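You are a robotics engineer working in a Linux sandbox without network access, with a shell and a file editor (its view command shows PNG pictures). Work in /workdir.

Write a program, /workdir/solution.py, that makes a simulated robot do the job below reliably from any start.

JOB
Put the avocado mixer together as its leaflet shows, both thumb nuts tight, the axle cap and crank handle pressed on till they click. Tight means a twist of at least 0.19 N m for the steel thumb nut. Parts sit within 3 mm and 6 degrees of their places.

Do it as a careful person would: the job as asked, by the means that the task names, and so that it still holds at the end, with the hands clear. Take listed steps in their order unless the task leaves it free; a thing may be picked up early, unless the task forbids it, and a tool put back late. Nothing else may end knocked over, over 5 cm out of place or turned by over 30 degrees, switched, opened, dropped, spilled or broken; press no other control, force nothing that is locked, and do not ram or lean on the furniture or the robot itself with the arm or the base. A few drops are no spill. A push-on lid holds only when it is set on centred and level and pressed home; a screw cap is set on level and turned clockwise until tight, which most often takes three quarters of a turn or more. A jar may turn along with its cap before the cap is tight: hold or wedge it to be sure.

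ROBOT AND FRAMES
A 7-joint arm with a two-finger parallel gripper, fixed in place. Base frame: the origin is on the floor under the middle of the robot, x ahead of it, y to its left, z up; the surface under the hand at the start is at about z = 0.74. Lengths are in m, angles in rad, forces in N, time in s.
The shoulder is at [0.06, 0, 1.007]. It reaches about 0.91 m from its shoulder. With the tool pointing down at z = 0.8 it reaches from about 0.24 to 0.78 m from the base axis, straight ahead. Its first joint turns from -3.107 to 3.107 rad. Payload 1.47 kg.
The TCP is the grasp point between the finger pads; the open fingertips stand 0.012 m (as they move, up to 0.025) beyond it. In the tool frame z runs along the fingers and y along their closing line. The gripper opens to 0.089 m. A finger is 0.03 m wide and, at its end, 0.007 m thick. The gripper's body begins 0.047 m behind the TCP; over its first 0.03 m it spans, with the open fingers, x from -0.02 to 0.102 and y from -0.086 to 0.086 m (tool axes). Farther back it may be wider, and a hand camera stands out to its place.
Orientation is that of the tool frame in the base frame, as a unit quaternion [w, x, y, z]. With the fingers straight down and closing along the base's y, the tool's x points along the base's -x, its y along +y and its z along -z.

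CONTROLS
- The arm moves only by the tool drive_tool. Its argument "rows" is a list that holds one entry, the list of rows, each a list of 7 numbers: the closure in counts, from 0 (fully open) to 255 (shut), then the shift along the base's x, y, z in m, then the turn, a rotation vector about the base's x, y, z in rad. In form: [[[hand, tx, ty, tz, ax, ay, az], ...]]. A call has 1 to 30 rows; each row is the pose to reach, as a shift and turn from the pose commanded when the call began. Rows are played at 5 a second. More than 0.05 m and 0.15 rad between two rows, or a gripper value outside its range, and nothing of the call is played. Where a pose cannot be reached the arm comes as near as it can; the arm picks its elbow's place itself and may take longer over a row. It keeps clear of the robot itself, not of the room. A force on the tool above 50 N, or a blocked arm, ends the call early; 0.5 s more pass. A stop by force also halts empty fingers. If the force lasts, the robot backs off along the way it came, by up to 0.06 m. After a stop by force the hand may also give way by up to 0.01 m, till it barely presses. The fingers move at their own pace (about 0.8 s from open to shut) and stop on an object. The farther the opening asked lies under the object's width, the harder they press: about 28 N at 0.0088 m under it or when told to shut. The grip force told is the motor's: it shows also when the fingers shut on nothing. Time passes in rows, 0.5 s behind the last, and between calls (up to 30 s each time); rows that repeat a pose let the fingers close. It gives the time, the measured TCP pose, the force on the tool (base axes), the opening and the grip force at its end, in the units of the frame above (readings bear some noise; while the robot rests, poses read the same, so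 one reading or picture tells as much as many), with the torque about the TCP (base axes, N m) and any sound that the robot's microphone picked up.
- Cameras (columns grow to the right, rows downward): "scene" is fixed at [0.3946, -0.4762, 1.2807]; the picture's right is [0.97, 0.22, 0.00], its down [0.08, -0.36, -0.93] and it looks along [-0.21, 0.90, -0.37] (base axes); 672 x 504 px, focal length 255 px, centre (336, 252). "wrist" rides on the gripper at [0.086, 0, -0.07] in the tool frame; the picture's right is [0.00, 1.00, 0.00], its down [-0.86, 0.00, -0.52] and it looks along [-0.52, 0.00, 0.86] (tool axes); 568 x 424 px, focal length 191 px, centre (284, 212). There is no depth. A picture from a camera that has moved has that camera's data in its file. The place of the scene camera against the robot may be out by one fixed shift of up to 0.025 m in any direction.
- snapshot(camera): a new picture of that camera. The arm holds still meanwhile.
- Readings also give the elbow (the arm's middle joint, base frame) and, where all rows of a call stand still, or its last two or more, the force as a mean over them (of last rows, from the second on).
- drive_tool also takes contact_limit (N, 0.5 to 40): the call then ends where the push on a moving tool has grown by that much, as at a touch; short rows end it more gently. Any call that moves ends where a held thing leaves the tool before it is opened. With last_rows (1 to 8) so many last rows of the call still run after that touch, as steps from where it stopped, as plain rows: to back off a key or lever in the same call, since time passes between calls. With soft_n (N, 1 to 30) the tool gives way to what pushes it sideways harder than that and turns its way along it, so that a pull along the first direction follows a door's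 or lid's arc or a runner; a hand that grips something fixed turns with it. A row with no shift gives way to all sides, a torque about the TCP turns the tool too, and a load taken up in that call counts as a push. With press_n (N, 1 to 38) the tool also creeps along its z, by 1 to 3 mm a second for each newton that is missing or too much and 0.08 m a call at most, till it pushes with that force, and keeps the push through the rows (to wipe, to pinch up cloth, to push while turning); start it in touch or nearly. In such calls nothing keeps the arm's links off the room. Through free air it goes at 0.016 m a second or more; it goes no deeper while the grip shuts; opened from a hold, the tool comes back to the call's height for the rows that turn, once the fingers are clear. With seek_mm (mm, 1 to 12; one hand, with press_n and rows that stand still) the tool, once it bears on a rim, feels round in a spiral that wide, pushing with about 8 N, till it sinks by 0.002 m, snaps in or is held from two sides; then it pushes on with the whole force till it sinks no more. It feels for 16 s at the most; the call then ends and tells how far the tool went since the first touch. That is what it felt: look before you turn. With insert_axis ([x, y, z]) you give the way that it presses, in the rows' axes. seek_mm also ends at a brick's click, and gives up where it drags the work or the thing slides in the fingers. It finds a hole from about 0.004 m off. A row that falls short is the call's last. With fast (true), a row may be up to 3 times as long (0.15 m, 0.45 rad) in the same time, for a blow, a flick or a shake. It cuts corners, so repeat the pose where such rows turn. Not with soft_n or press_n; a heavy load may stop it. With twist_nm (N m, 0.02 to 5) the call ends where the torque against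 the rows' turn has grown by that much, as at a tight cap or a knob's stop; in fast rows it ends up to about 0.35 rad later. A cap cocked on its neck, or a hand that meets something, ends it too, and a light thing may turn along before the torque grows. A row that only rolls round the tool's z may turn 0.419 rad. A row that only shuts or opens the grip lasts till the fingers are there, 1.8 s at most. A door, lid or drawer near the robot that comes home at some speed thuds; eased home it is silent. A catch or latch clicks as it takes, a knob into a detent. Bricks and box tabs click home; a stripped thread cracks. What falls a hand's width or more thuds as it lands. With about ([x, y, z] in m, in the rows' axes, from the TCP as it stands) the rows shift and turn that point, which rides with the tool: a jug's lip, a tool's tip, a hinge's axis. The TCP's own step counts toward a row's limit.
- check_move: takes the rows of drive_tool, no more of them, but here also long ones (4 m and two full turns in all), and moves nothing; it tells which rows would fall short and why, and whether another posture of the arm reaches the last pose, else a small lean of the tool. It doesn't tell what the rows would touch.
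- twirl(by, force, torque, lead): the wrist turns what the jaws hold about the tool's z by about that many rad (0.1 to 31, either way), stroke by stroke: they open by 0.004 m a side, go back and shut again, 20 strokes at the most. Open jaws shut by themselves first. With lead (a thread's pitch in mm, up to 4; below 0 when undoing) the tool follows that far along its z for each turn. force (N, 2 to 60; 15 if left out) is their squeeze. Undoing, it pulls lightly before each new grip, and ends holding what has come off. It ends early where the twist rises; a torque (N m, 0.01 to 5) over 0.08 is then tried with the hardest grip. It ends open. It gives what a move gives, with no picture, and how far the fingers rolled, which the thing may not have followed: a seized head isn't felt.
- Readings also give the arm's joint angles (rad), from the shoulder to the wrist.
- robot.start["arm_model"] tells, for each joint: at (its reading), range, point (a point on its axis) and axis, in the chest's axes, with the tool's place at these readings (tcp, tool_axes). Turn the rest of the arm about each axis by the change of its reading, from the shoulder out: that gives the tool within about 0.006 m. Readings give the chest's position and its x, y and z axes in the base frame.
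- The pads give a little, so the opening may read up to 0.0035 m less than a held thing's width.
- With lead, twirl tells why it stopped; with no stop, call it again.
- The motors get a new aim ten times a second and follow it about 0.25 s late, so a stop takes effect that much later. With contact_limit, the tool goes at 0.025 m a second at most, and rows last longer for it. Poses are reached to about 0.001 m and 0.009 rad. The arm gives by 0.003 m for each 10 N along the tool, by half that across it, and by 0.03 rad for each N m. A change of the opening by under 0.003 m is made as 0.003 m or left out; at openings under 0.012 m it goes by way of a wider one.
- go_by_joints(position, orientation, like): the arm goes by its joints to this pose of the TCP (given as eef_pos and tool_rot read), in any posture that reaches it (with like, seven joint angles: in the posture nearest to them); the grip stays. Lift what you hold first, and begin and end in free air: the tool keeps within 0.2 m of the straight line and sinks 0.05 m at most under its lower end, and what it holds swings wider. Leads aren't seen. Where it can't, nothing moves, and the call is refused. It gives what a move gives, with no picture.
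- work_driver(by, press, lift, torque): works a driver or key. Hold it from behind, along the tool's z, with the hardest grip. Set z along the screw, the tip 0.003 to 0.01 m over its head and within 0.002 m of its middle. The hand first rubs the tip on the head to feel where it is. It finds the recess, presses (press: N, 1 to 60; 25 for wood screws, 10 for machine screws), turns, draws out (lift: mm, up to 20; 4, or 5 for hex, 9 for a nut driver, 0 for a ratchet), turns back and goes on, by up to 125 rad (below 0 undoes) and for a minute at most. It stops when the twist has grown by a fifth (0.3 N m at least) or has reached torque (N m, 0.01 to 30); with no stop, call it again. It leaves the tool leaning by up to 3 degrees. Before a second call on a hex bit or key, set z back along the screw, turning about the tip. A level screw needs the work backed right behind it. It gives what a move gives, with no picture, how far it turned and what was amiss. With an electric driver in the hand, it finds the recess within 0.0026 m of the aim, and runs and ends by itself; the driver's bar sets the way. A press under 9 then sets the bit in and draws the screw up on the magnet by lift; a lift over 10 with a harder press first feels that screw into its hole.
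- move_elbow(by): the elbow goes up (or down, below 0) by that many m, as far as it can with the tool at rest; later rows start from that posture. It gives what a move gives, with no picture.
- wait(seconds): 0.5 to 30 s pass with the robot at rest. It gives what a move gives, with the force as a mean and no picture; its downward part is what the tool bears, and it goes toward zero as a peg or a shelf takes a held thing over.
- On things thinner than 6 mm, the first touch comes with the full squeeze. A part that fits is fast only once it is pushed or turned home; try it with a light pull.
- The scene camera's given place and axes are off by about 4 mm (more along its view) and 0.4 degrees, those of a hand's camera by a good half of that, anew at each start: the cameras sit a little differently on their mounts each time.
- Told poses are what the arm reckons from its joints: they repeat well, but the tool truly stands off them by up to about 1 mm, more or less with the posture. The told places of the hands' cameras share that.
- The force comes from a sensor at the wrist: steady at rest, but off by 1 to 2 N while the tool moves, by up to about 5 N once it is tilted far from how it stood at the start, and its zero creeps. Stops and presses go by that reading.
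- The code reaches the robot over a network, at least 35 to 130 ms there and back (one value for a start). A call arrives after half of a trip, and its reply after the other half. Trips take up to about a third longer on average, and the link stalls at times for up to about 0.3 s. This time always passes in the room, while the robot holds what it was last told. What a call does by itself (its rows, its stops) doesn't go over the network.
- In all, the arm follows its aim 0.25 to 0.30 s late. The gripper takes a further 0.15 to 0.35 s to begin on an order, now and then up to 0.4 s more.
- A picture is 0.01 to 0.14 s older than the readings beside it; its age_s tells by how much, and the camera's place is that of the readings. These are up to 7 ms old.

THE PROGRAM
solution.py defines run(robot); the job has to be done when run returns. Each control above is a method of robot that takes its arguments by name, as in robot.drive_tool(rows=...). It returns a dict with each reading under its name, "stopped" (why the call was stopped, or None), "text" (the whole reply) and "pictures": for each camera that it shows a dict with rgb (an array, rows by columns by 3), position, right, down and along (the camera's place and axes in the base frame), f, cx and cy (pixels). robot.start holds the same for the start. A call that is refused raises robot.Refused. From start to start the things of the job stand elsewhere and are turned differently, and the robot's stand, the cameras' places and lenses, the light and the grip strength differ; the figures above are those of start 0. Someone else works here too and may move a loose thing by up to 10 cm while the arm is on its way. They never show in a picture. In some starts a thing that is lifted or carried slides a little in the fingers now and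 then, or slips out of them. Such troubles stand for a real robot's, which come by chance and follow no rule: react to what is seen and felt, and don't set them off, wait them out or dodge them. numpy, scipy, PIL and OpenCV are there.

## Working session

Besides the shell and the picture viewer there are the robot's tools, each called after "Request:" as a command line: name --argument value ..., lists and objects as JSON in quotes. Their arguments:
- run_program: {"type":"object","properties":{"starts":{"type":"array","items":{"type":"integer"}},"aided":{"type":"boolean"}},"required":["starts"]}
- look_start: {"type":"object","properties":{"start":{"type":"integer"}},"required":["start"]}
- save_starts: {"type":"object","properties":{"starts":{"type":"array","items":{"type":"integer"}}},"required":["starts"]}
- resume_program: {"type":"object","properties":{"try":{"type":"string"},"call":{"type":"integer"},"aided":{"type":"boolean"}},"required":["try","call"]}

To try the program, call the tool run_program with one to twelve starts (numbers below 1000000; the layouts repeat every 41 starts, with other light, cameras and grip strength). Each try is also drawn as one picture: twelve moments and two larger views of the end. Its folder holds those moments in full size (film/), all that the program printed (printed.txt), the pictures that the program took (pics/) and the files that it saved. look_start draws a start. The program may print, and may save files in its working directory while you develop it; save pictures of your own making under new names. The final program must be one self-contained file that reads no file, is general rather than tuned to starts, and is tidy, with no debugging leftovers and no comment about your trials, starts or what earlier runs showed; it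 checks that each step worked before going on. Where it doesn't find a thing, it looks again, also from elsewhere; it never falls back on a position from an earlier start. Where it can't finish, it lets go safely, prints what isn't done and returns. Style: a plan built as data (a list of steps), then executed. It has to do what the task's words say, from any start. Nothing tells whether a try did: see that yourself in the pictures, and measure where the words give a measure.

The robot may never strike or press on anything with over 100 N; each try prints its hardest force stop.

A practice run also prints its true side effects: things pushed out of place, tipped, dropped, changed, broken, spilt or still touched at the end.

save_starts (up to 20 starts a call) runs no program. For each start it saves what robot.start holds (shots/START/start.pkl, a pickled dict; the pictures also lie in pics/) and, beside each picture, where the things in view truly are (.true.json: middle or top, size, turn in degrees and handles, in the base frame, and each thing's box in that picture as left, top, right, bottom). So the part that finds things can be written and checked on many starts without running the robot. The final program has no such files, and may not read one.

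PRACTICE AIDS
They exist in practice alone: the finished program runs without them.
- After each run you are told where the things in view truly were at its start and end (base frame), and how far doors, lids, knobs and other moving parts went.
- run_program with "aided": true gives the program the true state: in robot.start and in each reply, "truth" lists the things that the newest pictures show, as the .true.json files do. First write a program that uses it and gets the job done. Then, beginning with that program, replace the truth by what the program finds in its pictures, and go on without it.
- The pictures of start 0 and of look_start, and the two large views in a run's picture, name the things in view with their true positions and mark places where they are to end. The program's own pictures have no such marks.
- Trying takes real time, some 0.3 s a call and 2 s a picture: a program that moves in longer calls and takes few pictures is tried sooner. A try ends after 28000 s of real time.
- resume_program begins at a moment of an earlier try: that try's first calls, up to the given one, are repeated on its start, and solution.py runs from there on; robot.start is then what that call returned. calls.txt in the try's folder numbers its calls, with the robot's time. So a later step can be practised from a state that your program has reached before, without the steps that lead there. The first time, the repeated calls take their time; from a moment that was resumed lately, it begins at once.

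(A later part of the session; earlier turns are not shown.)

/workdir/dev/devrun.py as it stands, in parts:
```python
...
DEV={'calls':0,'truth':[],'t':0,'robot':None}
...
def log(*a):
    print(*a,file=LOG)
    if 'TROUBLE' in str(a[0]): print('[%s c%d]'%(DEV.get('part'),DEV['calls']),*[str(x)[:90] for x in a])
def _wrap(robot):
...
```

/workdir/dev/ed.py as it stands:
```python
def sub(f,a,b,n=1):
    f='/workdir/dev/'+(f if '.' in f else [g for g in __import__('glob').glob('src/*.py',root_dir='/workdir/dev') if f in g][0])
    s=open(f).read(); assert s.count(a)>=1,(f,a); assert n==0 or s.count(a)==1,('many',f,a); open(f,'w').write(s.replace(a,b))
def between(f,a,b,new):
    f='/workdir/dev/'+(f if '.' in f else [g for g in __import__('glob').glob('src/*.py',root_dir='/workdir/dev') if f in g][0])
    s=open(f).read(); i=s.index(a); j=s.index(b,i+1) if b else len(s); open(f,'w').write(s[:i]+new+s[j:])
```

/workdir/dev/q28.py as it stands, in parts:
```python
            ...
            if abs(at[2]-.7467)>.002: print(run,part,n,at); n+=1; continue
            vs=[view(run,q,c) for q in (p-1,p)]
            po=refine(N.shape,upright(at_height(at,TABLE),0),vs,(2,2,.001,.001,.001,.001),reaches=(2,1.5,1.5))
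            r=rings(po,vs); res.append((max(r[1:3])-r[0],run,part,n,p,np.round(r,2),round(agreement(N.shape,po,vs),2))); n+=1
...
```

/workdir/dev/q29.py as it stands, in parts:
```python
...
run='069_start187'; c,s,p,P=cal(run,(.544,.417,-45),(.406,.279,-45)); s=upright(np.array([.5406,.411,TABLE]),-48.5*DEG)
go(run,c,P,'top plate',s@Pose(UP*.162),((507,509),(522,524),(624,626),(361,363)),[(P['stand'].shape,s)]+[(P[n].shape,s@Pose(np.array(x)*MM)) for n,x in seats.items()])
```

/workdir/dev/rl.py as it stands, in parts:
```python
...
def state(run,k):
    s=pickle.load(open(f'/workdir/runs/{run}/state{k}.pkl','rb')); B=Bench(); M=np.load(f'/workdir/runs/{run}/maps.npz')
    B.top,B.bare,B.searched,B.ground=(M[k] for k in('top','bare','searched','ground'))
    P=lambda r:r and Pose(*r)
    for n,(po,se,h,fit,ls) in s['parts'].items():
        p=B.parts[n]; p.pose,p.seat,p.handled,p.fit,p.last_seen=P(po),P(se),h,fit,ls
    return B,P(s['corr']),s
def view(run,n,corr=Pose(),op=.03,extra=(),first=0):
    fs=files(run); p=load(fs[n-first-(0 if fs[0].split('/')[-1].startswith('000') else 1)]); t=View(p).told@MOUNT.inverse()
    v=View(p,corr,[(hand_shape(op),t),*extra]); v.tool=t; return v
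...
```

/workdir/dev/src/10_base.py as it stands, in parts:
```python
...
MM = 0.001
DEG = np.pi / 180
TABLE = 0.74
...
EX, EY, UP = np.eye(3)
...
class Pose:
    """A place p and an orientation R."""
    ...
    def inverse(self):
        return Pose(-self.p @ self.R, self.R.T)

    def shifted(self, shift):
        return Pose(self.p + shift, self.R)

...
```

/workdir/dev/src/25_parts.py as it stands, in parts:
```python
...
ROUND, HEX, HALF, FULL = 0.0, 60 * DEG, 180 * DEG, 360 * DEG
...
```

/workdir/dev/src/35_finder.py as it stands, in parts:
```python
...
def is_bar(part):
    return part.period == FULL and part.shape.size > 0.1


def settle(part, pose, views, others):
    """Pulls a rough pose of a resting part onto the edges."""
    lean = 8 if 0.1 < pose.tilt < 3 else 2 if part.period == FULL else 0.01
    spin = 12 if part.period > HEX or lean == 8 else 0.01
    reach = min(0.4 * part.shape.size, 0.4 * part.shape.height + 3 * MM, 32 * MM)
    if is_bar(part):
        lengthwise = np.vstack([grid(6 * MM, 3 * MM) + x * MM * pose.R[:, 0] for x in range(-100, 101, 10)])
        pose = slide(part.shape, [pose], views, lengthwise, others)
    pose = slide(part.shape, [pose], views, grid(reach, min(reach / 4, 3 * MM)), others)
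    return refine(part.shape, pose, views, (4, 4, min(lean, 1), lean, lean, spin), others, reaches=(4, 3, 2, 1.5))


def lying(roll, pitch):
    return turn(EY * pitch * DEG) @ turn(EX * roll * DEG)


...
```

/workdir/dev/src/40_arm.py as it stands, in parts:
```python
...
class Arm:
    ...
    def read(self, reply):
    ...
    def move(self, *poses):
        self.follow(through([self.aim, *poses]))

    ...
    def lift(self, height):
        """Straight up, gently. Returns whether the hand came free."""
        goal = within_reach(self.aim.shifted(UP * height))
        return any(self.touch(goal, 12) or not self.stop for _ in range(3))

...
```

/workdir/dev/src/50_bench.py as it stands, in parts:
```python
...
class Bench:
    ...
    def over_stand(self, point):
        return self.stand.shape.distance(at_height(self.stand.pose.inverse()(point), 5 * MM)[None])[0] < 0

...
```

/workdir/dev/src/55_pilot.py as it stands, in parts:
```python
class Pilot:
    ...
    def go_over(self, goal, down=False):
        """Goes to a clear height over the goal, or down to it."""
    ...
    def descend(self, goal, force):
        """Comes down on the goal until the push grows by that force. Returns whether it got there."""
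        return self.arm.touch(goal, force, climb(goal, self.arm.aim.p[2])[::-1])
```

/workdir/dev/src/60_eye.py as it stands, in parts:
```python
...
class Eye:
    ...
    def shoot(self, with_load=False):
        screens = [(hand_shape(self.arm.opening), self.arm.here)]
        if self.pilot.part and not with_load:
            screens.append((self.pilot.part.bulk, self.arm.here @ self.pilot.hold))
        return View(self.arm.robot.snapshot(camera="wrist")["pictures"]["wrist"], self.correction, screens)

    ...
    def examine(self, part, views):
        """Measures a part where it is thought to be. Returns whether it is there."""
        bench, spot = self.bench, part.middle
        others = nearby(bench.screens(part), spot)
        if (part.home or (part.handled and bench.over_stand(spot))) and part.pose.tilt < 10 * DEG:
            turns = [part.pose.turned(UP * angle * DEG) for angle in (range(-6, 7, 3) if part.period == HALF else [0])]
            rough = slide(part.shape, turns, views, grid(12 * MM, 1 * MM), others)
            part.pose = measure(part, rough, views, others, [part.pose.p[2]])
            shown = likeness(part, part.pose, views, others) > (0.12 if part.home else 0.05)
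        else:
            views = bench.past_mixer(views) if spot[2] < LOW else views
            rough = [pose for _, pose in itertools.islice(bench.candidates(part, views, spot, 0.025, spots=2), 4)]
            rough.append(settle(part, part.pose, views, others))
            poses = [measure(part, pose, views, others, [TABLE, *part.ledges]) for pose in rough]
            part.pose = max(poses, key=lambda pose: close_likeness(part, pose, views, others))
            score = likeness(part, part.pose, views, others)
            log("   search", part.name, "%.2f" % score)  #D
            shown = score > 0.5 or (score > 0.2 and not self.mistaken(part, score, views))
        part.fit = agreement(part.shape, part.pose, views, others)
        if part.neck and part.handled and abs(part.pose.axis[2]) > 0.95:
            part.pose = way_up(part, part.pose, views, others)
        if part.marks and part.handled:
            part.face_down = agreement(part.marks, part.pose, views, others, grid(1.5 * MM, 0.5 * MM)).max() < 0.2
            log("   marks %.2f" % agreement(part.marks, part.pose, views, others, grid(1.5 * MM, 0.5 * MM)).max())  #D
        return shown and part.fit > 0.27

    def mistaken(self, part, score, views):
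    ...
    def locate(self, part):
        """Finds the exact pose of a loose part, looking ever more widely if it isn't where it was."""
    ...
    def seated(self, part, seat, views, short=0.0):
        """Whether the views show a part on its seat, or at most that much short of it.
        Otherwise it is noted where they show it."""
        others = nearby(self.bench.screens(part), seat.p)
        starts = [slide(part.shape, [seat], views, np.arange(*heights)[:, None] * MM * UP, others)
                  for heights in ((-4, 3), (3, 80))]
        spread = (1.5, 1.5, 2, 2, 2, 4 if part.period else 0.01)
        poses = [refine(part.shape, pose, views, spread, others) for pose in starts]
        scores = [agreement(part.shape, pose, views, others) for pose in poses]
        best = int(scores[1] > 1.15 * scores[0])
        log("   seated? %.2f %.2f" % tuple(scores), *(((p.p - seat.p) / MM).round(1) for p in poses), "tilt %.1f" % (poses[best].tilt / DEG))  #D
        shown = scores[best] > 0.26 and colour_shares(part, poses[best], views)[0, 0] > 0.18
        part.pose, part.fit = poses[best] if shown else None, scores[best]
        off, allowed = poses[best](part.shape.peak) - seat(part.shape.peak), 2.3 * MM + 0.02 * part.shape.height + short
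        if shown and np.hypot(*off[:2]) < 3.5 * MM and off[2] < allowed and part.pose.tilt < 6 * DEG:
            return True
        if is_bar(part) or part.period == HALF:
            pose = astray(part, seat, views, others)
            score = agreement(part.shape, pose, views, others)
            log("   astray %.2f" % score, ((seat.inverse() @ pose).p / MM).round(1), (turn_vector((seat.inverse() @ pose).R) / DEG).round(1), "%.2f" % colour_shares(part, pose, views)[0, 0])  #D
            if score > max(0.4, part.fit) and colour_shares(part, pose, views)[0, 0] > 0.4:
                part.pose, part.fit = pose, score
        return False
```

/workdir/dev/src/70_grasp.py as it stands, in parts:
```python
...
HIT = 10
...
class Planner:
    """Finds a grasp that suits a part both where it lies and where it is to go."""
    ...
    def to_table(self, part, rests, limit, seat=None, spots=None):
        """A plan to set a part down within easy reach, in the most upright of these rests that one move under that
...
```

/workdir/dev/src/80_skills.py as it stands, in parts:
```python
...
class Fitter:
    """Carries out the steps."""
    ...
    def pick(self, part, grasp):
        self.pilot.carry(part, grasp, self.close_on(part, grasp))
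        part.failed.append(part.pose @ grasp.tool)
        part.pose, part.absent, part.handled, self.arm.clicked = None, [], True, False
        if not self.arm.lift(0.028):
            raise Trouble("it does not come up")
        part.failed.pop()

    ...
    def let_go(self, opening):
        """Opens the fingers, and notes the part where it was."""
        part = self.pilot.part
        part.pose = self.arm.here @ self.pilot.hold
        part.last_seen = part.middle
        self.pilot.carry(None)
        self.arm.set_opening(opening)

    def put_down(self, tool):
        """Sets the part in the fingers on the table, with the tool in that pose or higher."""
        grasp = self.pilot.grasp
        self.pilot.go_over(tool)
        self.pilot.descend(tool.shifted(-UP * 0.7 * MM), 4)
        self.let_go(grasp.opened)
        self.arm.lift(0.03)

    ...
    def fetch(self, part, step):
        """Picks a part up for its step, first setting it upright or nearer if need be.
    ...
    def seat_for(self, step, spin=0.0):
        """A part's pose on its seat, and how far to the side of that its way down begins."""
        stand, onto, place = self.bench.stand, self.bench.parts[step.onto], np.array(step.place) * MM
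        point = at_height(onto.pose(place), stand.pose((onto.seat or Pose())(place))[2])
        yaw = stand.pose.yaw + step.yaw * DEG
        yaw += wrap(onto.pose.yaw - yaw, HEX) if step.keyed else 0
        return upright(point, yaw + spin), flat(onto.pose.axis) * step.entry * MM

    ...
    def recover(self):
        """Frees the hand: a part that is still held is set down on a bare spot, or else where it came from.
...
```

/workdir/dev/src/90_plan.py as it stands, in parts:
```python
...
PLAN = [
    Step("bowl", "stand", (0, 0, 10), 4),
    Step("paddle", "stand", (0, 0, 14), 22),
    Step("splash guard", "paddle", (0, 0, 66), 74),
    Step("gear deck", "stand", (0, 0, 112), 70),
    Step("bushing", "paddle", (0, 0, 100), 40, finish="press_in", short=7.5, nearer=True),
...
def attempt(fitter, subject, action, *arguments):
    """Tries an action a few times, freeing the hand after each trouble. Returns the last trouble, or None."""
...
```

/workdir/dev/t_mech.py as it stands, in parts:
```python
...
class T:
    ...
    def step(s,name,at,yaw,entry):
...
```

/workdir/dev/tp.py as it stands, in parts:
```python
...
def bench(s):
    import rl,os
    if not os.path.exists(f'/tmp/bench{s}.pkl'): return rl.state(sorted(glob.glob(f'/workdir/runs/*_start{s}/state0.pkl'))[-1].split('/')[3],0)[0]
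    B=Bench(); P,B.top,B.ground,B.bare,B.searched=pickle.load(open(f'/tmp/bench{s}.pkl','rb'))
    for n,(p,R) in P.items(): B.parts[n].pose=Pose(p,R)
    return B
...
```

```bash
cd /workdir/dev; cat > e_tmp.py <<'E'
from ed import *
sub('finder','''def settle(part,''','''def is_long(part):
    return part.period >= HALF and part.shape.size > 0.06


def settle(part,''')
sub('eye',"if is_bar(part) or part.period == HALF:","if is_long(part):")
sub('eye','''        if (part.home or (part.handled and bench.over_stand(spot))) and part.pose.tilt < 10 * DEG:
''','''        aboard = part.handled and bench.over_stand(spot)
        lodged = aboard and is_long(part)
        if (part.home or aboard) and part.pose.tilt < (25 if lodged else 10) * DEG:
''')
sub('eye','''        return shown and part.fit > 0.27
''','''        return (shown and part.fit > 0.27) or (lodged and part.fit > 0.45)
''')
E
python e_tmp.py
python - <<'E'
s=open('q28.py').read()
s=s.replace("            vs=[view(run,q,c) for q in (p-1,p)]\n","            if 'resum' in open(f).read()[:400] or not open(f).read().count('== 0 bowl'): continue\n            vs=[view(run,q,c) for q in (p-1,p)]\n")
open('q28.py','w').write(s)
E
python q28.py; cat devrun.py 2>/dev/null | head -90; cat build.py
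```

```text
import pickle,os,time,sys
import re
SEEN={'text','time_s','eef_pos','tool_rot','wrist_force','ft_torque','gripper_width','gripper_force','joint angles','elbow',"joints allow a turn about the tool's z of",'chest position','chest axes','truth','pictures','taken','mean force'}
SHOTS=open('shots.pkl','wb')
TRACE=open('trace.txt','w',buffering=1)
STOP=None
LOST=None
LOG=open('log.txt','w',buffering=1)
DEV={'calls':0,'truth':[],'t':0,'robot':None}
TN={'stand':'mixer stand','bowl':'mixer bowl','paddle':'mashing paddle','bushing':'brass bushing','first sleeve':'spacer sleeve','second sleeve':'spacer sleeve','first nut':'steel thumb nut','second nut':'steel thumb nut','cap':'axle cap','handle':'crank handle'}
def log(*a):
    print(*a,file=LOG)
    if 'TROUBLE' in str(a[0]): print('[%s c%d]'%(DEV.get('part'),DEV['calls']),*[str(x)[:90] for x in a])
def _wrap(robot):
    for name in ('drive_tool','snapshot','wait','move_elbow','go_by_joints'):
        def f(*a,_f=getattr(robot,name),_n=name,**k):
            DEV['calls']+=1; r=_f(*a,**k); DEV['t']=r.get('time_s',DEV['t'])
            if _n=='snapshot': DEV['truth']=r.get('truth',[]); DEV['pics']=DEV.get('pics',0)+1
            if _n=='snapshot': pickle.dump((DEV['pics'],DEV['calls'],DEV['truth']),SHOTS); SHOTS.flush()
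            if _n!='snapshot': print(DEV['calls'],_n[:5],np.round(r['eef_pos'],3).tolist(),np.round(r['tool_rot'],3).tolist(),np.round(r['joint angles'],2).tolist(),np.round(r['elbow'],3).tolist(),np.round(r['wrist_force']).tolist(),str(r.get('stopped'))[:50],sep=';',file=TRACE)
            for key in r:
                if key not in SEEN and not key.startswith('stopped'): log('     >>',DEV['calls'],key,str(r[key])[:100])
            if r.get('stopped') and not any(w in r['stopped'] for w in('as much as was asked','torque grew')): log('     >>',DEV['calls'],r['stopped'][:160])
            return r
        setattr(robot,name,f)
def dev_err(part,pose):
    tr=[t for t in DEV['truth'] if t['name']==TN.get(part.name,part.name)]
    if not tr or pose is None: return ''
    c=pose(part.shape.corners); c=(c.min(0)+c.max(0))/2
    t=min(tr,key=lambda t:np.linalg.norm(c-t['centre']))
    return 'ERR %s tilt %.0f/%s'%(((c-t['centre'])/MM).round(1),pose.tilt/DEG,t.get('tilt'))+(' dyaw %.1f'%(wrap(pose.yaw-t['yaw']*DEG,part.period)/DEG) if part.period else '')
def _after(cls,name,fn):
    old=getattr(cls,name)
    def f(self,*a,**k):
        r=old(self,*a,**k); fn(self,r,*a); return r
    setattr(cls,name,f)
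_after(Eye,'locate',lambda s,r,p:log('   located c%d p%d'%(DEV['calls'],DEV['pics']),p.middle.round(3),'r %.2f fit %.2f'%(radius(p.middle),p.fit),dev_err(p,p.pose)))
_after(Eye,'check_hold',lambda s,r:log('   in hand c%d p%d'%(DEV['calls'],DEV['pics']),dev_err(s.pilot.part,s.arm.here@s.pilot.hold)))
_after(Eye,'seated',lambda s,r,p,seat,v,*_:log('   seat c%d p%d'%(DEV['calls'],DEV['pics']),dev_err(p,seat),'stand',dev_err(s.bench.stand,s.bench.stand.pose)))
_after(Eye,'calibrate',lambda s,r:log('calibration',(s.correction.p/MM).round(2),(turn_vector(s.correction.R)/MM).round(1),'missing',[p.name for p in s.bench.parts.values() if not p.pose]))
def _raw(p): return p and (p.p,p.R)
def _pose(r): return r and Pose(*r)
def dev_step(F,left):
    DEV['part']=left[0].part; B=F.bench; k=len(PLAN)-len(left)
    log('== %d %s call %d t=%.0f cpu=%.0f'%(k,left[0].part,DEV['calls'],DEV['t'],time.process_time()))
    if 'maps' not in DEV: DEV['maps']=1; np.savez_compressed('maps.npz',top=B.top,bare=B.bare,searched=B.searched,ground=B.ground)
    pickle.dump(dict(k=k,calls=DEV['calls'],pics=DEV.get('pics',0),t=DEV['t'],corr=_raw(F.eye.correction),direction=F.eye.direction,closure=F.arm.closure,aim=_raw(F.arm.aim),
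        parts={n:(_raw(p.pose),_raw(p.seat),p.handled,p.fit,p.last_seen) for n,p in B.parts.items()}),open(f'state{k}.pkl','wb'))
    if STOP is not None and k>=STOP: raise SystemExit
def dev_resume(F,left):
    robot=F.arm.robot; _wrap(robot)
    if robot.start['time_s']<1: return False
    import glob
    S=[(pickle.load(open(f,'rb')),f) for f in sorted(glob.glob('/workdir/runs/*/state*.pkl'),key=os.path.getmtime) if int(f.split('/')[3][:3])>17]
    S=[(s,f) for s,f in S if f.endswith(LOST[0])] if LOST else [(s,f) for s,f in S if abs(s['t']-robot.start['time_s'])<.35 and np.linalg.norm(s['aim'][0]-F.arm.here.p)<.004]
    s,f=S[-1]; B=F.bench; M=np.load(os.path.dirname(f)+'/maps.npz')
    B.top,B.bare,B.searched,B.ground=(M[k] for k in('top','bare','searched','ground'))
    for n,(po,se,h,fit,ls) in s['parts'].items():
        p=B.parts[n]; p.pose,p.seat,p.handled,p.fit,p.last_seen=_pose(po),_pose(se),h,fit,ls
    F.eye.correction,F.eye.direction,F.arm.closure,F.arm.aim=_pose(s['corr']),s['direction'],s['closure'],_pose(s['aim'])
    if LOST:
        p=B.parts[PLAN[s['k']].part]; p.pose,p.handled,p.last_seen=None,True,np.array(LOST[1]); F.arm.aim=F.arm.here; F.arm.order_opening(F.arm.opening)
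    DEV.update(calls=s['calls'],pics=s['pics'],t=s['t']); del left[:s['k']]; log('resumed',f); return True
def dev_end(F):
    import resource
    print('t=%.0f calls=%d cpu=%.0f mem=%dM'%(DEV['t'],DEV['calls'],time.process_time(),resource.getrusage(0).ru_maxrss/1024))
import glob,sys,os,re
os.chdir('/workdir/dev')
src=''.join(open(f).read() for f in sorted(glob.glob('src/*.py')))
if '--final' in sys.argv:
    out=''.join(re.sub(r'  #F$','',l.rstrip('\n'))+'\n' for l in src.splitlines(True) if not l.rstrip().endswith('#D'))
else:
    out=''.join(l for l in src.splitlines(True) if not l.rstrip().endswith('#F'))+'\n\n'+open('devrun.py').read()+'\n'+'\n'.join(a if '=' in a else open(a).read() for a in sys.argv[1:])+'\n'
compile(out,'solution.py','exec')
open('../solution.py','w').write(out)Traceback (most recent call last):
  File "/workdir/dev/q28.py", line 18, in <module>
    vs=[view(run,q,c) for q in (p-1,p)]
        ~~~~^^^^^^^^^
  File "/workdir/dev/rl.py", line 12, in view
    fs=files(run); p=load(fs[n-first-(0 if fs[0].split('/')[-1].startswith('000') else 1)]); t=View(p).told@MOUNT.inverse()
                                           ~~^^^
IndexError: list index out of range
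```

```bash
cd /workdir/dev; sed -i "s/if 'resum' in open(f).read()\[:400\] or/if len(files(run))<=p or/" q28.py; python q28.py; cat > t_fault.py <<'E'
FAULT=set()
_fit=Fitter.fit
def flip(F,part):
    for rest in (110,180):
        F.eye.locate(part)
        if part.pose.tilt>170*DEG: break
        plan=F.planner.to_table(part,((0,rest),),np.inf)
        if not plan: log('   NOFLIP',rest); return
        F.pick(part,plan[0]); F.put_down(plan[1]); log('   FLIPPED',rest)
def fit(F,step):
    part=F.bench.parts[step.part]
    if step.part not in FAULT:
        FAULT.add(step.part)
        if step.part in('first nut','cap'): flip(F,part)
        if step.part in('paddle','top plate'):
            F.spin=F.fetch(part,step); seat=F.seat_for(step,F.spin)[0]; pilot=F.pilot
            goal=seat@pilot.hold.inverse(); side=seat.R[:,1]
            if step.part=='paddle':
                goal=goal.shifted(side*.015); pilot.go_over(goal.shifted(UP*.03)); pilot.descend(goal.shifted(UP*.012),5)
            else:
                pilot.go_over(goal.shifted(UP*.05)); pilot.descend(goal.shifted(UP*.027),5); F.arm.move(F.arm.aim.shifted(side*.0045))
            F.let_go(pilot.grasp.opened); log('   FAULT'); F.arm.lift(.03)
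    return _fit(F,step)
Fitter.fit=fit
E
python build.py TRIES=5 t_fault.py
```

```text
068_start173 second nut 2 [0.474 0.37  0.915]
32
0.314 068_start173 second nut 1 110 [0.05 0.36 0.36 0.17] 0.61
0.285 068_start172 second nut 1 121 [0.11 0.35 0.4  0.18] 0.63
0.021 067_start152 first nut 0 109 [0.03 0.05 0.05 0.06] 0.76
0.018 068_start173 first nut 0 99 [0.02 0.04 0.03 0.06] 0.72
0.017 068_start174 first nut 0 105 [0.03 0.04 0.04 0.03] 0.73
0.015 068_start174 first nut 1 110 [0.02 0.03 0.03 0.05] 0.72
0.014 067_start155 second nut 0 117 [0.03 0.04 0.04 0.04] 0.85
0.012 068_start170 first nut 0 102 [0.04 0.05 0.04 0.05] 0.73
0.012 068_start164 first nut 0 107 [0.03 0.04 0.04 0.06] 0.71
0.011 068_start169 second nut 0 118 [0.03 0.04 0.04 0.05] 0.8
0.008 068_start164 second nut 0 113 [0.03 0.03 0.04 0.05] 0.73
0.007 068_start166 first nut 0 155 [0.04 0.05 0.05 0.04] 0.72
[0.04 0.06 0.11]
```

```bash
cd /workdir/dev; cp -r src ../backup/src_c14b
```

```text
(no output)
```

Request:
run_program --starts '[188,189,190,191]' --aided false

```text
start 188: the program ran to its end; ended at 1772 s after 954 calls; force stops 0; side effects: none; picture: runs/070_start188/film.png
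truly, at the start (base frame, m): mixer stand middle [0.593, 0.514, 0.831], turned -127.0 degrees; mixer bowl middle [0.505, 0.688, 0.778], turned -132.0 degrees; splash guard middle [0.676, 0.366, 0.751], turned -53.0 degrees; mashing paddle middle [0.296, 0.557, 0.82], turned -43.0 degrees; gear deck middle [0.489, 0.339, 0.761], turned -40.0 degrees; top plate middle [0.442, 0.281, 0.758], turned -40.0 degrees; short axle middle [0.634, 0.251, 0.772], turned -45.0 degrees; crank axle middle [0.668, 0.217, 0.791], turned -45.0 degrees; brass bushing middle [0.287, 0.365, 0.749], turned 169.0 degrees; small gear middle [0.237, 0.417, 0.75], turned 132.0 degrees; double gear middle [0.425, 0.558, 0.758], turned -43.0 degrees; drive gear middle [0.19, 0.632, 0.758], turned -51.0 degrees; spacer sleeve middle [0.538, 0.122, 0.759], turned 87.0 degrees; spacer sleeve middle [0.633, 0.143, 0.759], turned 57.0 degrees; crank arm middle [0.22, 0.521, 0.761], turned -152.0 degrees; steel thumb nut middle [0.675, 0.088, 0.747], turned 149.0 degrees
truly, at the end (base frame, m): mixer stand middle [0.53, 0.431, 0.831], turned -44.0 degrees; mixer bowl middle [0.53, 0.43, 0.788], turned -102.0 degrees; splash guard middle [0.53, 0.431, 0.831], turned -7.0 degrees; gear deck middle [0.53, 0.43, 0.858], turned -44.0 degrees; top plate middle [0.53, 0.431, 0.905], turned -44.0 degrees; double gear middle [0.553, 0.408, 0.882], turned 176.0 degrees; drive gear middle [0.576, 0.386, 0.882], turned -99.0 degrees; crank arm middle [0.554, 0.403, 0.928], turned 141.0 degrees; steel thumb nut middle [0.602, 0.361, 0.914], turned 76.0 degrees; steel thumb nut middle [0.458, 0.5, 0.914], turned 74.0 degrees; axle cap middle [0.575, 0.387, 0.943], turned 28.0 degrees; crank handle middle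 [0.533, 0.42, 0.952], turned -53.0 degrees; plate rest middle [0.465, 0.309, 0.747], turned -40.0 degrees; axle holder middle [0.651, 0.234, 0.748], turned -45.0 degrees; peg board middle [0.292, 0.505, 0.754], turned -49.0 degrees
[crank arm c836]   TROUBLE there is no way to take it to its place
t=1772 calls=954 cpu=172 mem=327M
The mixer is put together.

start 189: the program ran to its end; ended at 1362 s after 789 calls; force stops 0; side effects: none; picture: runs/070_start189/film.png
truly, at the start (base frame, m): mixer stand middle [0.509, 0.288, 0.831], turned -45.0 degrees; mixer bowl middle [0.516, 0.592, 0.778], turned 175.0 degrees; splash guard middle [0.674, 0.135, 0.751], turned -39.0 degrees; mashing paddle middle [0.22, 0.442, 0.82], turned -45.0 degrees; gear deck middle [0.418, 0.232, 0.761], turned -44.0 degrees; top plate middle [0.366, 0.179, 0.758], turned -44.0 degrees; short axle middle [0.519, 0.066, 0.772], turned -75.0 degrees; crank axle middle [0.532, 0.02, 0.791], turned -75.0 degrees; brass bushing middle [0.615, 0.441, 0.749], turned -10.0 degrees; small gear middle [0.192, 0.251, 0.75], turned 3.0 degrees; double gear middle [0.236, 0.188, 0.758], turned 84.0 degrees; drive gear middle [0.253, 0.512, 0.758], turned -10.0 degrees; spacer sleeve middle [0.616, -0.053, 0.759], turned -30.0 degrees; spacer sleeve middle [0.365, 0.081, 0.759], turned -67.0 degrees; crank arm middle [0.095, 0.43, 0.749], turned -82.0 degrees; steel thumb nut middle [0.717, 0.022, 0.747], turned -66.0 degrees
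truly, at the end (base frame, m): mixer stand middle [0.508, 0.288, 0.831], turned -45.0 degrees; mixer bowl middle [0.508, 0.287, 0.788], turned 39.0 degrees; splash guard middle [0.508, 0.287, 0.831], turned -25.0 degrees; mashing paddle middle [0.508, 0.287, 0.824], turned -45.0 degrees; gear deck middle [0.508, 0.287, 0.858], turned -45.0 degrees; top plate middle [0.508, 0.287, 0.905], turned -45.0 degrees; brass bushing middle [0.508, 0.287, 0.863], turned -25.0 degrees; small gear middle [0.508, 0.287, 0.882], turned 135.0 degrees; double gear middle [0.53, 0.264, 0.882], turned 173.0 degrees; drive gear middle [0.553, 0.242, 0.882], turned -48.0 degrees; spacer sleeve middle [0.438, 0.358, 0.883], turned -37.0 degrees; crank arm middle [0.534, 0.262, 0.928], turned 134.0 degrees; steel thumb nut middle [0.438, 0.359, 0.914], turned -1.0 degrees; steel thumb nut middle [0.579, 0.217, 0.914], turned -38.0 degrees; axle cap middle [0.552, 0.243, 0.943], turned 62.0 degrees; crank handle middle [0.515, 0.282, 0.952], turned -70.0 degrees
t=1362 calls=789 cpu=124 mem=298M
The mixer is put together.

start 190: the program ran to its end; ended at 1436 s after 868 calls; force stops 0; side effects: none; picture: runs/070_start190/film.png
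truly, at the start (base frame, m): mixer stand middle [0.656, -0.101, 0.831], turned 167.0 degrees; mixer bowl middle [0.521, 0.075, 0.778], turned -91.0 degrees; splash guard middle [0.559, -0.269, 0.751], turned 179.0 degrees; mashing paddle middle [0.396, 0.189, 0.82], turned -93.0 degrees; gear deck middle [0.416, -0.125, 0.761], turned -84.0 degrees; top plate middle [0.342, -0.133, 0.758], turned -84.0 degrees; short axle middle [0.444, -0.297, 0.772], turned -111.0 degrees; crank axle middle [0.427, -0.342, 0.791], turned -111.0 degrees; brass bushing middle [0.375, -0.433, 0.749], turned 113.0 degrees; small gear middle [0.671, 0.063, 0.75], turned 143.0 degrees; double gear middle [0.256, 0.17, 0.758], turned 11.0 degrees; drive gear middle [0.26, -0.136, 0.758], turned -29.0 degrees; spacer sleeve middle [0.361, -0.287, 0.759], turned 39.0 degrees; spacer sleeve middle [0.3, -0.486, 0.759], turned -77.0 degrees; crank arm middle [0.506, 0.189, 0.755], turned -151.0 degrees; steel thumb nut middle [0.321, -0.35, 0.747], turned -108.0 degrees
truly, at the end (base frame, m): mixer stand middle [0.6, -0.097, 0.831], turned 164.0 degrees; mixer bowl middle [0.6, -0.097, 0.788], turned -107.0 degrees; splash guard middle [0.601, -0.097, 0.831], turned -153.0 degrees; mashing paddle middle [0.6, -0.097, 0.824], turned 167.0 degrees; gear deck middle [0.6, -0.097, 0.858], turned 164.0 degrees; top plate middle [0.6, -0.097, 0.905], turned 164.0 degrees; small gear middle [0.6, -0.097, 0.883], turned 107.0 degrees; double gear middle [0.569, -0.088, 0.882], turned -49.0 degrees; drive gear middle [0.538, -0.08, 0.882], turned -15.0 degrees; spacer sleeve middle [0.696, -0.124, 0.883], turned 68.0 degrees; spacer sleeve middle [0.504, -0.07, 0.883], turned -38.0 degrees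; crank arm middle [0.564, -0.085, 0.928], turned -13.0 degrees; steel thumb nut middle [0.504, -0.07, 0.914], turned -78.0 degrees; steel thumb nut middle [0.696, -0.124, 0.914], turned 75.0 degrees; axle cap middle [0.539, -0.079, 0.943], turned 10.0 degrees; crank handle middle [0.59, -0.092, 0.952], turned 74.0 degrees
[top plate c478]   TROUBLE it slipped out of the fingers
t=1436 calls=868 cpu=116 mem=295M
The mixer is put together.

start 191: the program ran to its end; ended at 1590 s after 908 calls; force stops 0; side effects: none; picture: runs/070_start191/film.png
truly, at the start (base frame, m): mixer stand middle [0.597, 0.363, 0.831], turned -143.0 degrees; mixer bowl middle [0.416, 0.507, 0.778], turned 38.0 degrees; splash guard middle [0.708, 0.101, 0.751], turned -40.0 degrees; mashing paddle middle [0.238, 0.414, 0.82], turned -46.0 degrees; gear deck middle [0.467, 0.194, 0.761], turned -44.0 degrees; top plate middle [0.415, 0.141, 0.758], turned -44.0 degrees; short axle middle [0.562, 0.065, 0.772], turned -35.0 degrees; crank axle middle [0.602, 0.037, 0.791], turned -35.0 degrees; brass bushing middle [0.572, -0.018, 0.749], turned 13.0 degrees; small gear middle [0.311, 0.148, 0.75], turned 127.0 degrees; double gear middle [0.347, 0.403, 0.758], turned 106.0 degrees; drive gear middle [0.139, 0.32, 0.758], turned -104.0 degrees; spacer sleeve middle [0.64, -0.007, 0.759], turned -93.0 degrees; spacer sleeve middle [0.601, 0.164, 0.759], turned 149.0 degrees; crank arm middle [0.212, 0.252, 0.755], turned -56.0 degrees; steel thumb nut middle [0.677, 0.256, 0.747], turned -19.0 degrees
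truly, at the end (base frame, m): mixer stand middle [0.505, 0.342, 0.831], turned 176.0 degrees; mixer bowl middle [0.506, 0.343, 0.788], turned 6.0 degrees; splash guard middle [0.506, 0.342, 0.831], turned -14.0 degrees; gear deck middle [0.505, 0.343, 0.858], turned 176.0 degrees; top plate middle [0.505, 0.343, 0.905], turned 176.0 degrees; small gear middle [0.505, 0.343, 0.882], turned 57.0 degrees; double gear middle [0.473, 0.345, 0.882], turned -2.0 degrees; drive gear middle [0.441, 0.347, 0.882], turned -135.0 degrees; spacer sleeve middle [0.405, 0.349, 0.883], turned -84.0 degrees; spacer sleeve middle [0.605, 0.336, 0.883], turned 159.0 degrees; crank arm middle [0.467, 0.338, 0.928], turned -19.0 degrees; steel thumb nut middle [0.605, 0.335, 0.914], turned 5.0 degrees; steel thumb nut middle [0.405, 0.349, 0.914], turned 179.0 degrees; axle cap middle [0.442, 0.346, 0.943], turned -110.0 degrees; crank handle middle [0.492, 0.329, 0.952], turned 161.0 degrees; peg board middle [0.242, 0.37, 0.754], turned -46.0 degrees
t=1590 calls=908 cpu=130 mem=292M
The mixer is put together.
```

```bash
cd /workdir/dev; for s in 188 189 190 191; do echo "# $s"; awk '/^== /{p=($3=="paddle"||$3=="top"||($3=="first"&&$4=="nut")||$3=="cap"); if(p) printf "\n%s: ",$3} p&&/FAULT|FLIP|astray|neck|located|plan |in hand|gap|TROUBLE/{sub(/^ +/,""); if($1=="plan"){sub(/\[.*/,""); sub(/^plan [a-z ]*/,"pl ")}; if($1=="gap")$0=$1" "$2; if($1=="located")$0="loc "$3" z"$6; printf "%s; ",$0}' ../runs/070_start$s/log.txt | tr -s ' ' | grep -v '^$' | cut -c1-620; echo; done
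```

```text
# 188
paddle: loc p36 z0.82; pl 7 0.8 pitch 8 8.66 ; FAULT; astray 0.65 [-0.9 12.3 0. ] [ -0. 0. 170.5] 0.93; loc p41 z0.824]; pl 7 0.8 pitch 8 8.66 ; in hand c158 p43 ; gap 0.8; 
top: loc p119 z0.758]; pl 7 1.6 pitch 0 34 ; FAULT; astray 0.86 [ 0.6 3.8 18.7] [-15. -0.2 -0.5] 0.98; loc p124 z0.923]; pl 7 inf; pl 31 25.3 pitch 55 34 ; loc p127 z0.743]; pl 7 2.6 pitch 0 34 ; in hand c586 p129 ; gap 18.8; gap 2.4; gap -0.0; 
first: loc p133 z0.744]; pl 31 inf; NOFLIP 110; loc p135 z0.747]; pl 7 0.6 pitch 0 26 ; in hand c616 p137 ; gap 7.1; 
cap: loc p177 z0.748]; pl 31 inf; NOFLIP 110; loc p179 z0.748]; pl 7 2.5 pitch 16 18 ; in hand c932 p181 ; gap 2.0; press 14 gap 1.6 [-0.1 -0.2 6.9] ; press 14 gap 1.5 [-0.2 -0.2 9.2] ; press 14 gap 1.4 [-0.9 -0.9 11.6] ; press 21 gap 0.2 [-0.9 -1. 15.7] clicked; 

# 189
paddle: loc p29 z0.82; pl 7 0.1 pitch 0 8.66 ; FAULT; astray 0.66 [ 0.4 15.7 0.1] [-0. -0. 0.2] 0.98; loc p34 z0.824]; pl 7 0.0 pitch 0 8.66 ; in hand c117 p36 ; gap 0.3; 
top: loc p104 z0.758]; pl 7 4.1 pitch 0 34 ; FAULT; astray 0.85 [ 0.5 4.1 17.7] [-11.8 0.4 -1.2] 0.99; loc p109 z0.923]; pl 7 2.8 pitch 0 34 ; in hand c387 p111 ; gap -0.6; 
first: loc p115 z0.747]; pl 31 inf; NOFLIP 110; loc p117 z0.747]; pl 7 0.7 pitch 0 26 ; in hand c411 p119 ; gap 8.6; gap 8.1; 
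cap: loc p151 z-0.032; pl 31 inf; NOFLIP 110; loc p153 z-0.032; pl 7 0.6 pitch 0 18 ; in hand c766 p155 ; gap 2.1; press 14 gap 1.2 [-0.3 -1. 6.9] ; press 14 gap 0.9 [-0.3 -0.8 10.5] ; press 21 gap 1.1 [-1.1 -1.7 16.7] ; press 21 gap 1.1 [-2. -2.1 18.6] ; press 28 gap -0.0 [-2.5 -3. 23. ] clicked; 

# 190
paddle: loc p29 z0.82; pl 7 0.1 pitch 0 8.66 ; FAULT; astray 0.69 [ 1.1 14.2 0.2] [-0. -0. -0.] 0.99; loc p34 z-0.11; pl 7 0.1 pitch 0 8.66 ; in hand c163 p36 ; gap 0.5; 
top: loc p104 z-0.132; pl 7 1.4 pitch 0 34 ; TROUBLE it slipped out of the fingers; astray 0.27 [-1.3 0.6 1.1] [0. 0. 0.1] 0.07; loc p113 z-0.243; pl 7 0.8 pitch 0 34 ; in hand c503 p115 ; gap 2.2; gap 0.1; 
first: loc p119 z-0.49; pl 31 inf; NOFLIP 110; loc p121 z-0.489; pl 7 1.1 pitch 0 26 ; in hand c543 p124 ; gap 6.9; 
cap: loc p152 z-0.228; pl 31 inf; NOFLIP 110; loc p154 z-0.229; pl 7 1.6 pitch 0 18 ; in hand c847 p156 ; gap -0.1; press 14 gap 1.5 [-2.1 0.4 8.7] ; press 14 gap 1.4 [-2.6 0.6 10.5] ; press 21 gap 0.3 [-5.9 1.2 17.5] clicked; 

# 191
paddle: loc p34 z0.82; pl 7 0.1 pitch 0 8.66 ; FAULT; astray 0.66 [ -1.3 -14.4 1.4] [-0. 0. -0.] 0.95; loc p39 z0.825]; pl 7 0.0 pitch 0 8.66 ; in hand c143 p41 ; gap 1.2; 
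top: loc p108 z0.758]; pl 7 1.0 pitch 0 34 ; FAULT; astray 0.77 [ 0.2 4. 19.1] [-0. 0. -0.3] 0.92; loc p113 z0.924]; pl 7 0.2 pitch 0 34 ; in hand c444 p115 ; gap 25.1; gap 15.3; gap 7.9; in hand c493 p118 ; gap 21.0; gap 12.9; gap 11.9; in hand c529 p122 ; gap 20.8; gap 3.8; gap 1.1; 
first: neck 0.03 0.04; loc p126 z0.747]; pl 31 inf; NOFLIP 110; neck 0.04 0.04; loc p128 z0.747]; pl 7 0.7 pitch 0 26 ; in hand c570 p130 ; gap 13.5; gap 7.4; 
cap: loc p155 z-0.1; pl 31 inf; NOFLIP 110; loc p157 z-0.1; pl 7 0.7 pitch 0 18 ; in hand c887 p159 ; gap 2.5; press 14 gap 1.4 [ 0.4 -0.4 8.2] ; press 14 gap 1.2 [ 0.4 -0.4 11. ] ; press 21 gap 0.5 [-1.2 -1.9 16. ] clicked; 
```

```bash
cd /workdir/dev; cat > q30.py <<'E'
from q20 import *
np.set_printoptions(suppress=True,linewidth=200)
B,c,s=state('070_start189',13); PL=Planner(B)
for name in ('first nut','cap','bushing','small gear','handle'):
    N=B.parts[name]; N.handled=True; keep=N.pose; N.seat=None
    N.pose=Pose((.5,-.1+.0,TABLE+N.shape.height),lying(180,0)); N.pose=N.pose.shifted(np.array([.15,.2,0]))
    for move in range(3):
        plan=PL.to_table(N,N.rests,np.inf if move else HIT)
        if not plan: print('none'); break
        N.pose=plan[1]@plan[0].tool.inverse(); drop=N.pose(N.shape.corners)[:,2].min()-TABLE; print('  -> tilt %.0f drop %.1f lean %.0f'%(N.pose.tilt/DEG,drop/MM,180-plan[1].tilt/DEG)); N.pose=N.pose.shifted(-UP*drop)
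        if N.pose.tilt<30*DEG: break
    N.pose=keep
E
python q30.py; sed -n '/def to_topple/,/def to_press/p' src/70_grasp.py | head -60
```

```text
   plan first nut 31 inf
   plan first nut 31 8.2 pitch -125 26 [0.  0.  6.4] roll 67 95
  -> tilt 90 drop 4.8 lean 35
   plan first nut 31 5.5 pitch 70 26 [0.  0.  8.4] roll -81 -69
  -> tilt 27 drop 0.1 lean 43
   plan cap 31 inf
   plan cap 31 9.4 pitch -125 18 [0.  0.  5.6] roll 67 94
  -> tilt 90 drop 7.6 lean 35
   plan cap 31 5.7 pitch 70 18 [0.  0.  8.4] roll -82 -70
  -> tilt 25 drop 0.1 lean 45
   plan bushing 31 inf
   plan bushing 31 10.6 pitch -125 22 [ 0.  0. 12.] roll 66 95
   plan bushing 31 3.9 pitch 180 22 [ 0.   0.  13.2] roll 5 81
  -> tilt 180 drop 0.0 lean 0
   plan bushing 31 inf
   plan bushing 31 10.6 pitch -125 22 [ 0.  0. 12.] roll 68 95
  -> tilt 85 drop 8.8 lean 40
   plan bushing 31 4.0 pitch 50 22 [ 0.   0.  15.5] roll -81 69
  -> tilt 0 drop 0.2 lean 50
   plan small gear 31 inf
   plan small gear 31 5.0 pitch -135 20.6 [0. 0. 4.] roll 67 95
  -> tilt 95 drop 0.9 lean 40
   plan small gear 31 5.7 pitch -40 16 [ 0.   0.  17.5] roll 99 -66
  -> tilt 0 drop 1.6 lean 40
   plan handle 31 inf
   plan handle 31 7.7 pitch -125 25.6 [ 0.   0.  30.2] roll 67 66
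  -> tilt 85 drop 5.3 lean 40
   plan handle 31 3.6 pitch 55 25.6 [ 0.  0. 31.] roll -111 83
  -> tilt 0 drop 0.0 lean 55
    def to_topple(self, part):
        """The cost and a plan to take a bar by one end and stand it on the other, past upright, so that it topples."""
        spots, over = self.free_spots(part, part.middle), Pose(UP * part.shape.height, lying(180, 0))
        spots += [(6, 0, upright(part.pose.p, part.pose.yaw + spin)) for spin in (0, HALF)]

        def places(grasp):
            foot = -np.sign(grasp.contact[0]) * part.shape.corners[:, 0].max() * EX
            tools = [(slope / 10, over.turned(np.cross(UP, unit(foot)) * slope * DEG, foot) @ grasp.tool)
                     for slope in (52, 62, 72)]
            return [(cost + steep, spot @ tool) for steep, tool in tools if tool.axis[2] < -0.25
                    for cost, _, spot in spots]

        return self.plan(part, part.spare, (40, -40, 48, -48, 55, -55), places, 0.03, True)

    def to_toppling_site(self, part):
        """A plan to set a bar down where there is room to topple it, or None."""
        kept, spots = part.pose, self.free_spots(part, part.middle)

        def toppling(spot):
            part.pose = spot
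            cost, part.pose = self.to_topple(part)[0], kept
            return cost, [(0, 0, spot.turned(UP * spin)) for spin in (0, HALF)]

        sites = cheapest([(cost, spot) for cost, _, spot in spots if spot.R[1, 0] > -0.01], toppling, 5)[1]
        return sites and self.to_table(part, part.rests, np.inf, spots=sites)

    def out_of_hand(self, part, grasp, near):
        """A tool pose in which the part in the fingers can be set down, or None."""
        relief, skin, spots = self.bench.relief(), hand_skin(grasp.width, grasp.opened), self.free_spots(part, near)
        places = [(cost + np.hypot(*rest) / 20, tool)
                  for rest in part.rests for cost, tool in self.rests_on(part, grasp, spots, rest)]
        return cheapest(places, lambda tool: (awkwardness(tool, skin, relief, 0.04), tool), 30)[1]

    def to_pinch(self, part, grip):
        """A grasp from the side on a part that stays where it is, or None."""
        pitches = (90, -90, 125, -125)
        plan = self.plan(part, [grip], pitches, lambda grasp: [(0, part.pose @ grasp.tool)], 0.035, False)[1]
        return plan and plan[0]

    def to_press(self, point, opening):
```

```bash
cd /workdir/dev; cat > t_flip.py <<'E'
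def flip(F,part):
    for rests in ((90,),(180,155,140),(180,155,140)):
        F.eye.locate(part); log('   tilt %.0f'%(part.pose.tilt/DEG))
        if part.pose.tilt>170*DEG: break
        if part.pose.tilt<10*DEG: rests=(90,)
        plan=next((p for p in (F.planner.to_table(part,((0,r),),np.inf) for r in rests) if p),None)
        if not plan: log('   NOFLIP'); return
        F.pick(part,plan[0]); F.put_down(plan[1]); log('   FLIPPED')
def run(robot):
    F=Fitter(robot); _wrap(robot); F.draw_near=lambda:None
    attempt(F,'stand',F.prepare)
    for step in PLAN[13:15]:
        part=F.bench.parts[step.part]; log('== 0',step.part,'call')
        attempt(F,'flip',flip,F,part); log('   RIGHTING')
        def go(): F.fetch(part,step); F.eye.shoot(); log('   HELD p%d'%DEV['pics']); F.recover()
        attempt(F,'nut',go)
E
python build.py TRIES=3 t_flip.py
```

```text
(no output)
```

Request:
run_program --starts '[187,189,191]' --aided false

```text
start 187: the program ran to its end; ended at 425 s after 188 calls; force stops 0; side effects: none; picture: runs/071_start187/film.png
truly, at the start (base frame, m): mixer stand middle [0.544, 0.417, 0.831], turned -45.0 degrees; mixer bowl middle [0.441, 0.711, 0.778], turned -142.0 degrees; splash guard middle [0.718, 0.299, 0.751], turned -61.0 degrees; mashing paddle middle [0.255, 0.548, 0.82], turned -45.0 degrees; gear deck middle [0.458, 0.331, 0.761], turned -45.0 degrees; top plate middle [0.406, 0.279, 0.758], turned -45.0 degrees; short axle middle [0.591, 0.201, 0.772], turned -58.0 degrees; crank axle middle [0.617, 0.16, 0.791], turned -58.0 degrees; brass bushing middle [0.253, 0.339, 0.749], turned 167.0 degrees; small gear middle [0.217, 0.416, 0.75], turned -6.0 degrees; double gear middle [0.384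, 0.526, 0.758], turned 28.0 degrees; drive gear middle [0.308, 0.626, 0.758], turned 46.0 degrees; spacer sleeve middle [0.317, 0.273, 0.759], turned -28.0 degrees; spacer sleeve middle [0.466, 0.127, 0.759], turned -100.0 degrees; crank arm middle [0.293, 0.381, 0.76], turned -91.0 degrees; steel thumb nut middle [0.852, 0.189, 0.747], turned 17.0 degrees
truly, at the end (base frame, m): mixer stand middle [0.544, 0.417, 0.831], turned -45.0 degrees; mixer bowl middle [0.441, 0.711, 0.778], turned -142.0 degrees; splash guard middle [0.718, 0.299, 0.751], turned -61.0 degrees; mashing paddle middle [0.255, 0.548, 0.82], turned -45.0 degrees; gear deck middle [0.458, 0.331, 0.761], turned -45.0 degrees; top plate middle [0.406, 0.279, 0.758], turned -45.0 degrees; crank axle middle [0.617, 0.163, 0.792], turned -58.0 degrees; brass bushing middle [0.253, 0.339, 0.749], turned 167.0 degrees; small gear middle [0.217, 0.416, 0.75], turned -6.0 degrees; double gear middle [0.384, 0.526, 0.758], turned 28.0 degrees; drive gear middle [0.308, 0.626, 0.758], turned 46.0 degrees; spacer sleeve middle [0.317, 0.273, 0.759], turned -28.0 degrees; spacer sleeve middle [0.466, 0.127, 0.759], turned -100.0 degrees; crank arm middle [0.293, 0.381, 0.76], turned -91.0 degrees; steel thumb nut middle [0.648, -0.03, 0.747], turned -67.0 degrees; steel thumb nut middle [0.604, 0.031, 0.747], turned 179.0 degrees

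start 189: the program ran to its end; ended at 572 s after 242 calls; force stops 0; side effects: none; picture: runs/071_start189/film.png
truly, at the start (base frame, m): mixer stand middle [0.509, 0.288, 0.831], turned -45.0 degrees; mixer bowl middle [0.516, 0.592, 0.778], turned 175.0 degrees; splash guard middle [0.674, 0.135, 0.751], turned -39.0 degrees; mashing paddle middle [0.22, 0.442, 0.82], turned -45.0 degrees; gear deck middle [0.418, 0.232, 0.761], turned -44.0 degrees; top plate middle [0.366, 0.179, 0.758], turned -44.0 degrees; short axle middle [0.519, 0.066, 0.772], turned -75.0 degrees; crank axle middle [0.532, 0.02, 0.791], turned -75.0 degrees; brass bushing middle [0.615, 0.441, 0.749], turned -10.0 degrees; small gear middle [0.192, 0.251, 0.75], turned 3.0 degrees; double gear middle [0.236, 0.188, 0.758], turned 84.0 degrees; drive gear middle [0.253, 0.512, 0.758], turned -10.0 degrees; spacer sleeve middle [0.616, -0.053, 0.759], turned -30.0 degrees; spacer sleeve middle [0.365, 0.081, 0.759], turned -67.0 degrees; crank arm middle [0.095, 0.43, 0.749], turned -82.0 degrees; steel thumb nut middle [0.717, 0.022, 0.747], turned -66.0 degrees
truly, at the end (base frame, m): mixer stand middle [0.509, 0.288, 0.831], turned -45.0 degrees; mixer bowl middle [0.516, 0.592, 0.778], turned 175.0 degrees; splash guard middle [0.674, 0.135, 0.751], turned -39.0 degrees; mashing paddle middle [0.22, 0.442, 0.82], turned -45.0 degrees; gear deck middle [0.418, 0.232, 0.761], turned -44.0 degrees; top plate middle [0.366, 0.179, 0.758], turned -44.0 degrees; short axle middle [0.519, 0.068, 0.772], turned -74.0 degrees; crank axle middle [0.535, 0.025, 0.792], turned -63.0 degrees; brass bushing middle [0.615, 0.441, 0.749], turned -10.0 degrees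; small gear middle [0.192, 0.251, 0.75], turned 3.0 degrees; double gear middle [0.236, 0.188, 0.758], turned 84.0 degrees; drive gear middle [0.253, 0.512, 0.758], turned -10.0 degrees; spacer sleeve middle [0.616, -0.053, 0.759], turned -30.0 degrees; spacer sleeve middle [0.365, 0.081, 0.759], turned -67.0 degrees; crank arm middle [0.095, 0.43, 0.749], turned -82.0 degrees; steel thumb nut middle [0.594, -0.118, 0.747], turned -44.0 degrees
[None c132]   TROUBLE the fingers met something on their way down
[None c153]   TROUBLE the fingers met something on their way down

start 191: the program ran to its end; ended at 338 s after 161 calls; force stops 0; side effects: none; picture: runs/071_start191/film.png
truly, at the start (base frame, m): mixer stand middle [0.597, 0.363, 0.831], turned -143.0 degrees; mixer bowl middle [0.416, 0.507, 0.778], turned 38.0 degrees; splash guard middle [0.708, 0.101, 0.751], turned -40.0 degrees; mashing paddle middle [0.238, 0.414, 0.82], turned -46.0 degrees; gear deck middle [0.467, 0.194, 0.761], turned -44.0 degrees; top plate middle [0.415, 0.141, 0.758], turned -44.0 degrees; short axle middle [0.562, 0.065, 0.772], turned -35.0 degrees; crank axle middle [0.602, 0.037, 0.791], turned -35.0 degrees; brass bushing middle [0.572, -0.018, 0.749], turned 13.0 degrees; small gear middle [0.311, 0.148, 0.75], turned 127.0 degrees; double gear middle [0.347, 0.403, 0.758], turned 106.0 degrees; drive gear middle [0.139, 0.32, 0.758], turned -104.0 degrees; spacer sleeve middle [0.64, -0.007, 0.759], turned -93.0 degrees; spacer sleeve middle [0.601, 0.164, 0.759], turned 149.0 degrees; crank arm middle [0.212, 0.252, 0.755], turned -56.0 degrees; steel thumb nut middle [0.677, 0.256, 0.747], turned -19.0 degrees
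truly, at the end (base frame, m): mixer stand middle [0.597, 0.363, 0.831], turned -143.0 degrees; mixer bowl middle [0.416, 0.507, 0.778], turned 38.0 degrees; splash guard middle [0.708, 0.101, 0.751], turned -40.0 degrees; mashing paddle middle [0.238, 0.414, 0.82], turned -46.0 degrees; gear deck middle [0.467, 0.194, 0.761], turned -44.0 degrees; top plate middle [0.415, 0.141, 0.758], turned -44.0 degrees; short axle middle [0.562, 0.065, 0.772], turned -35.0 degrees; crank axle middle [0.602, 0.037, 0.791], turned -35.0 degrees; brass bushing middle [0.572, -0.018, 0.749], turned 13.0 degrees; small gear middle [0.311, 0.148, 0.75], turned 127.0 degrees; double gear middle [0.347, 0.403, 0.758], turned 106.0 degrees; drive gear middle [0.139, 0.32, 0.758], turned -104.0 degrees; spacer sleeve middle [0.64, -0.007, 0.759], turned -93.0 degrees; spacer sleeve middle [0.601, 0.164, 0.759], turned 149.0 degrees; crank arm middle [0.212, 0.252, 0.755], turned -56.0 degrees; steel thumb nut middle [0.652, -0.086, 0.747], turned -67.0 degrees
```

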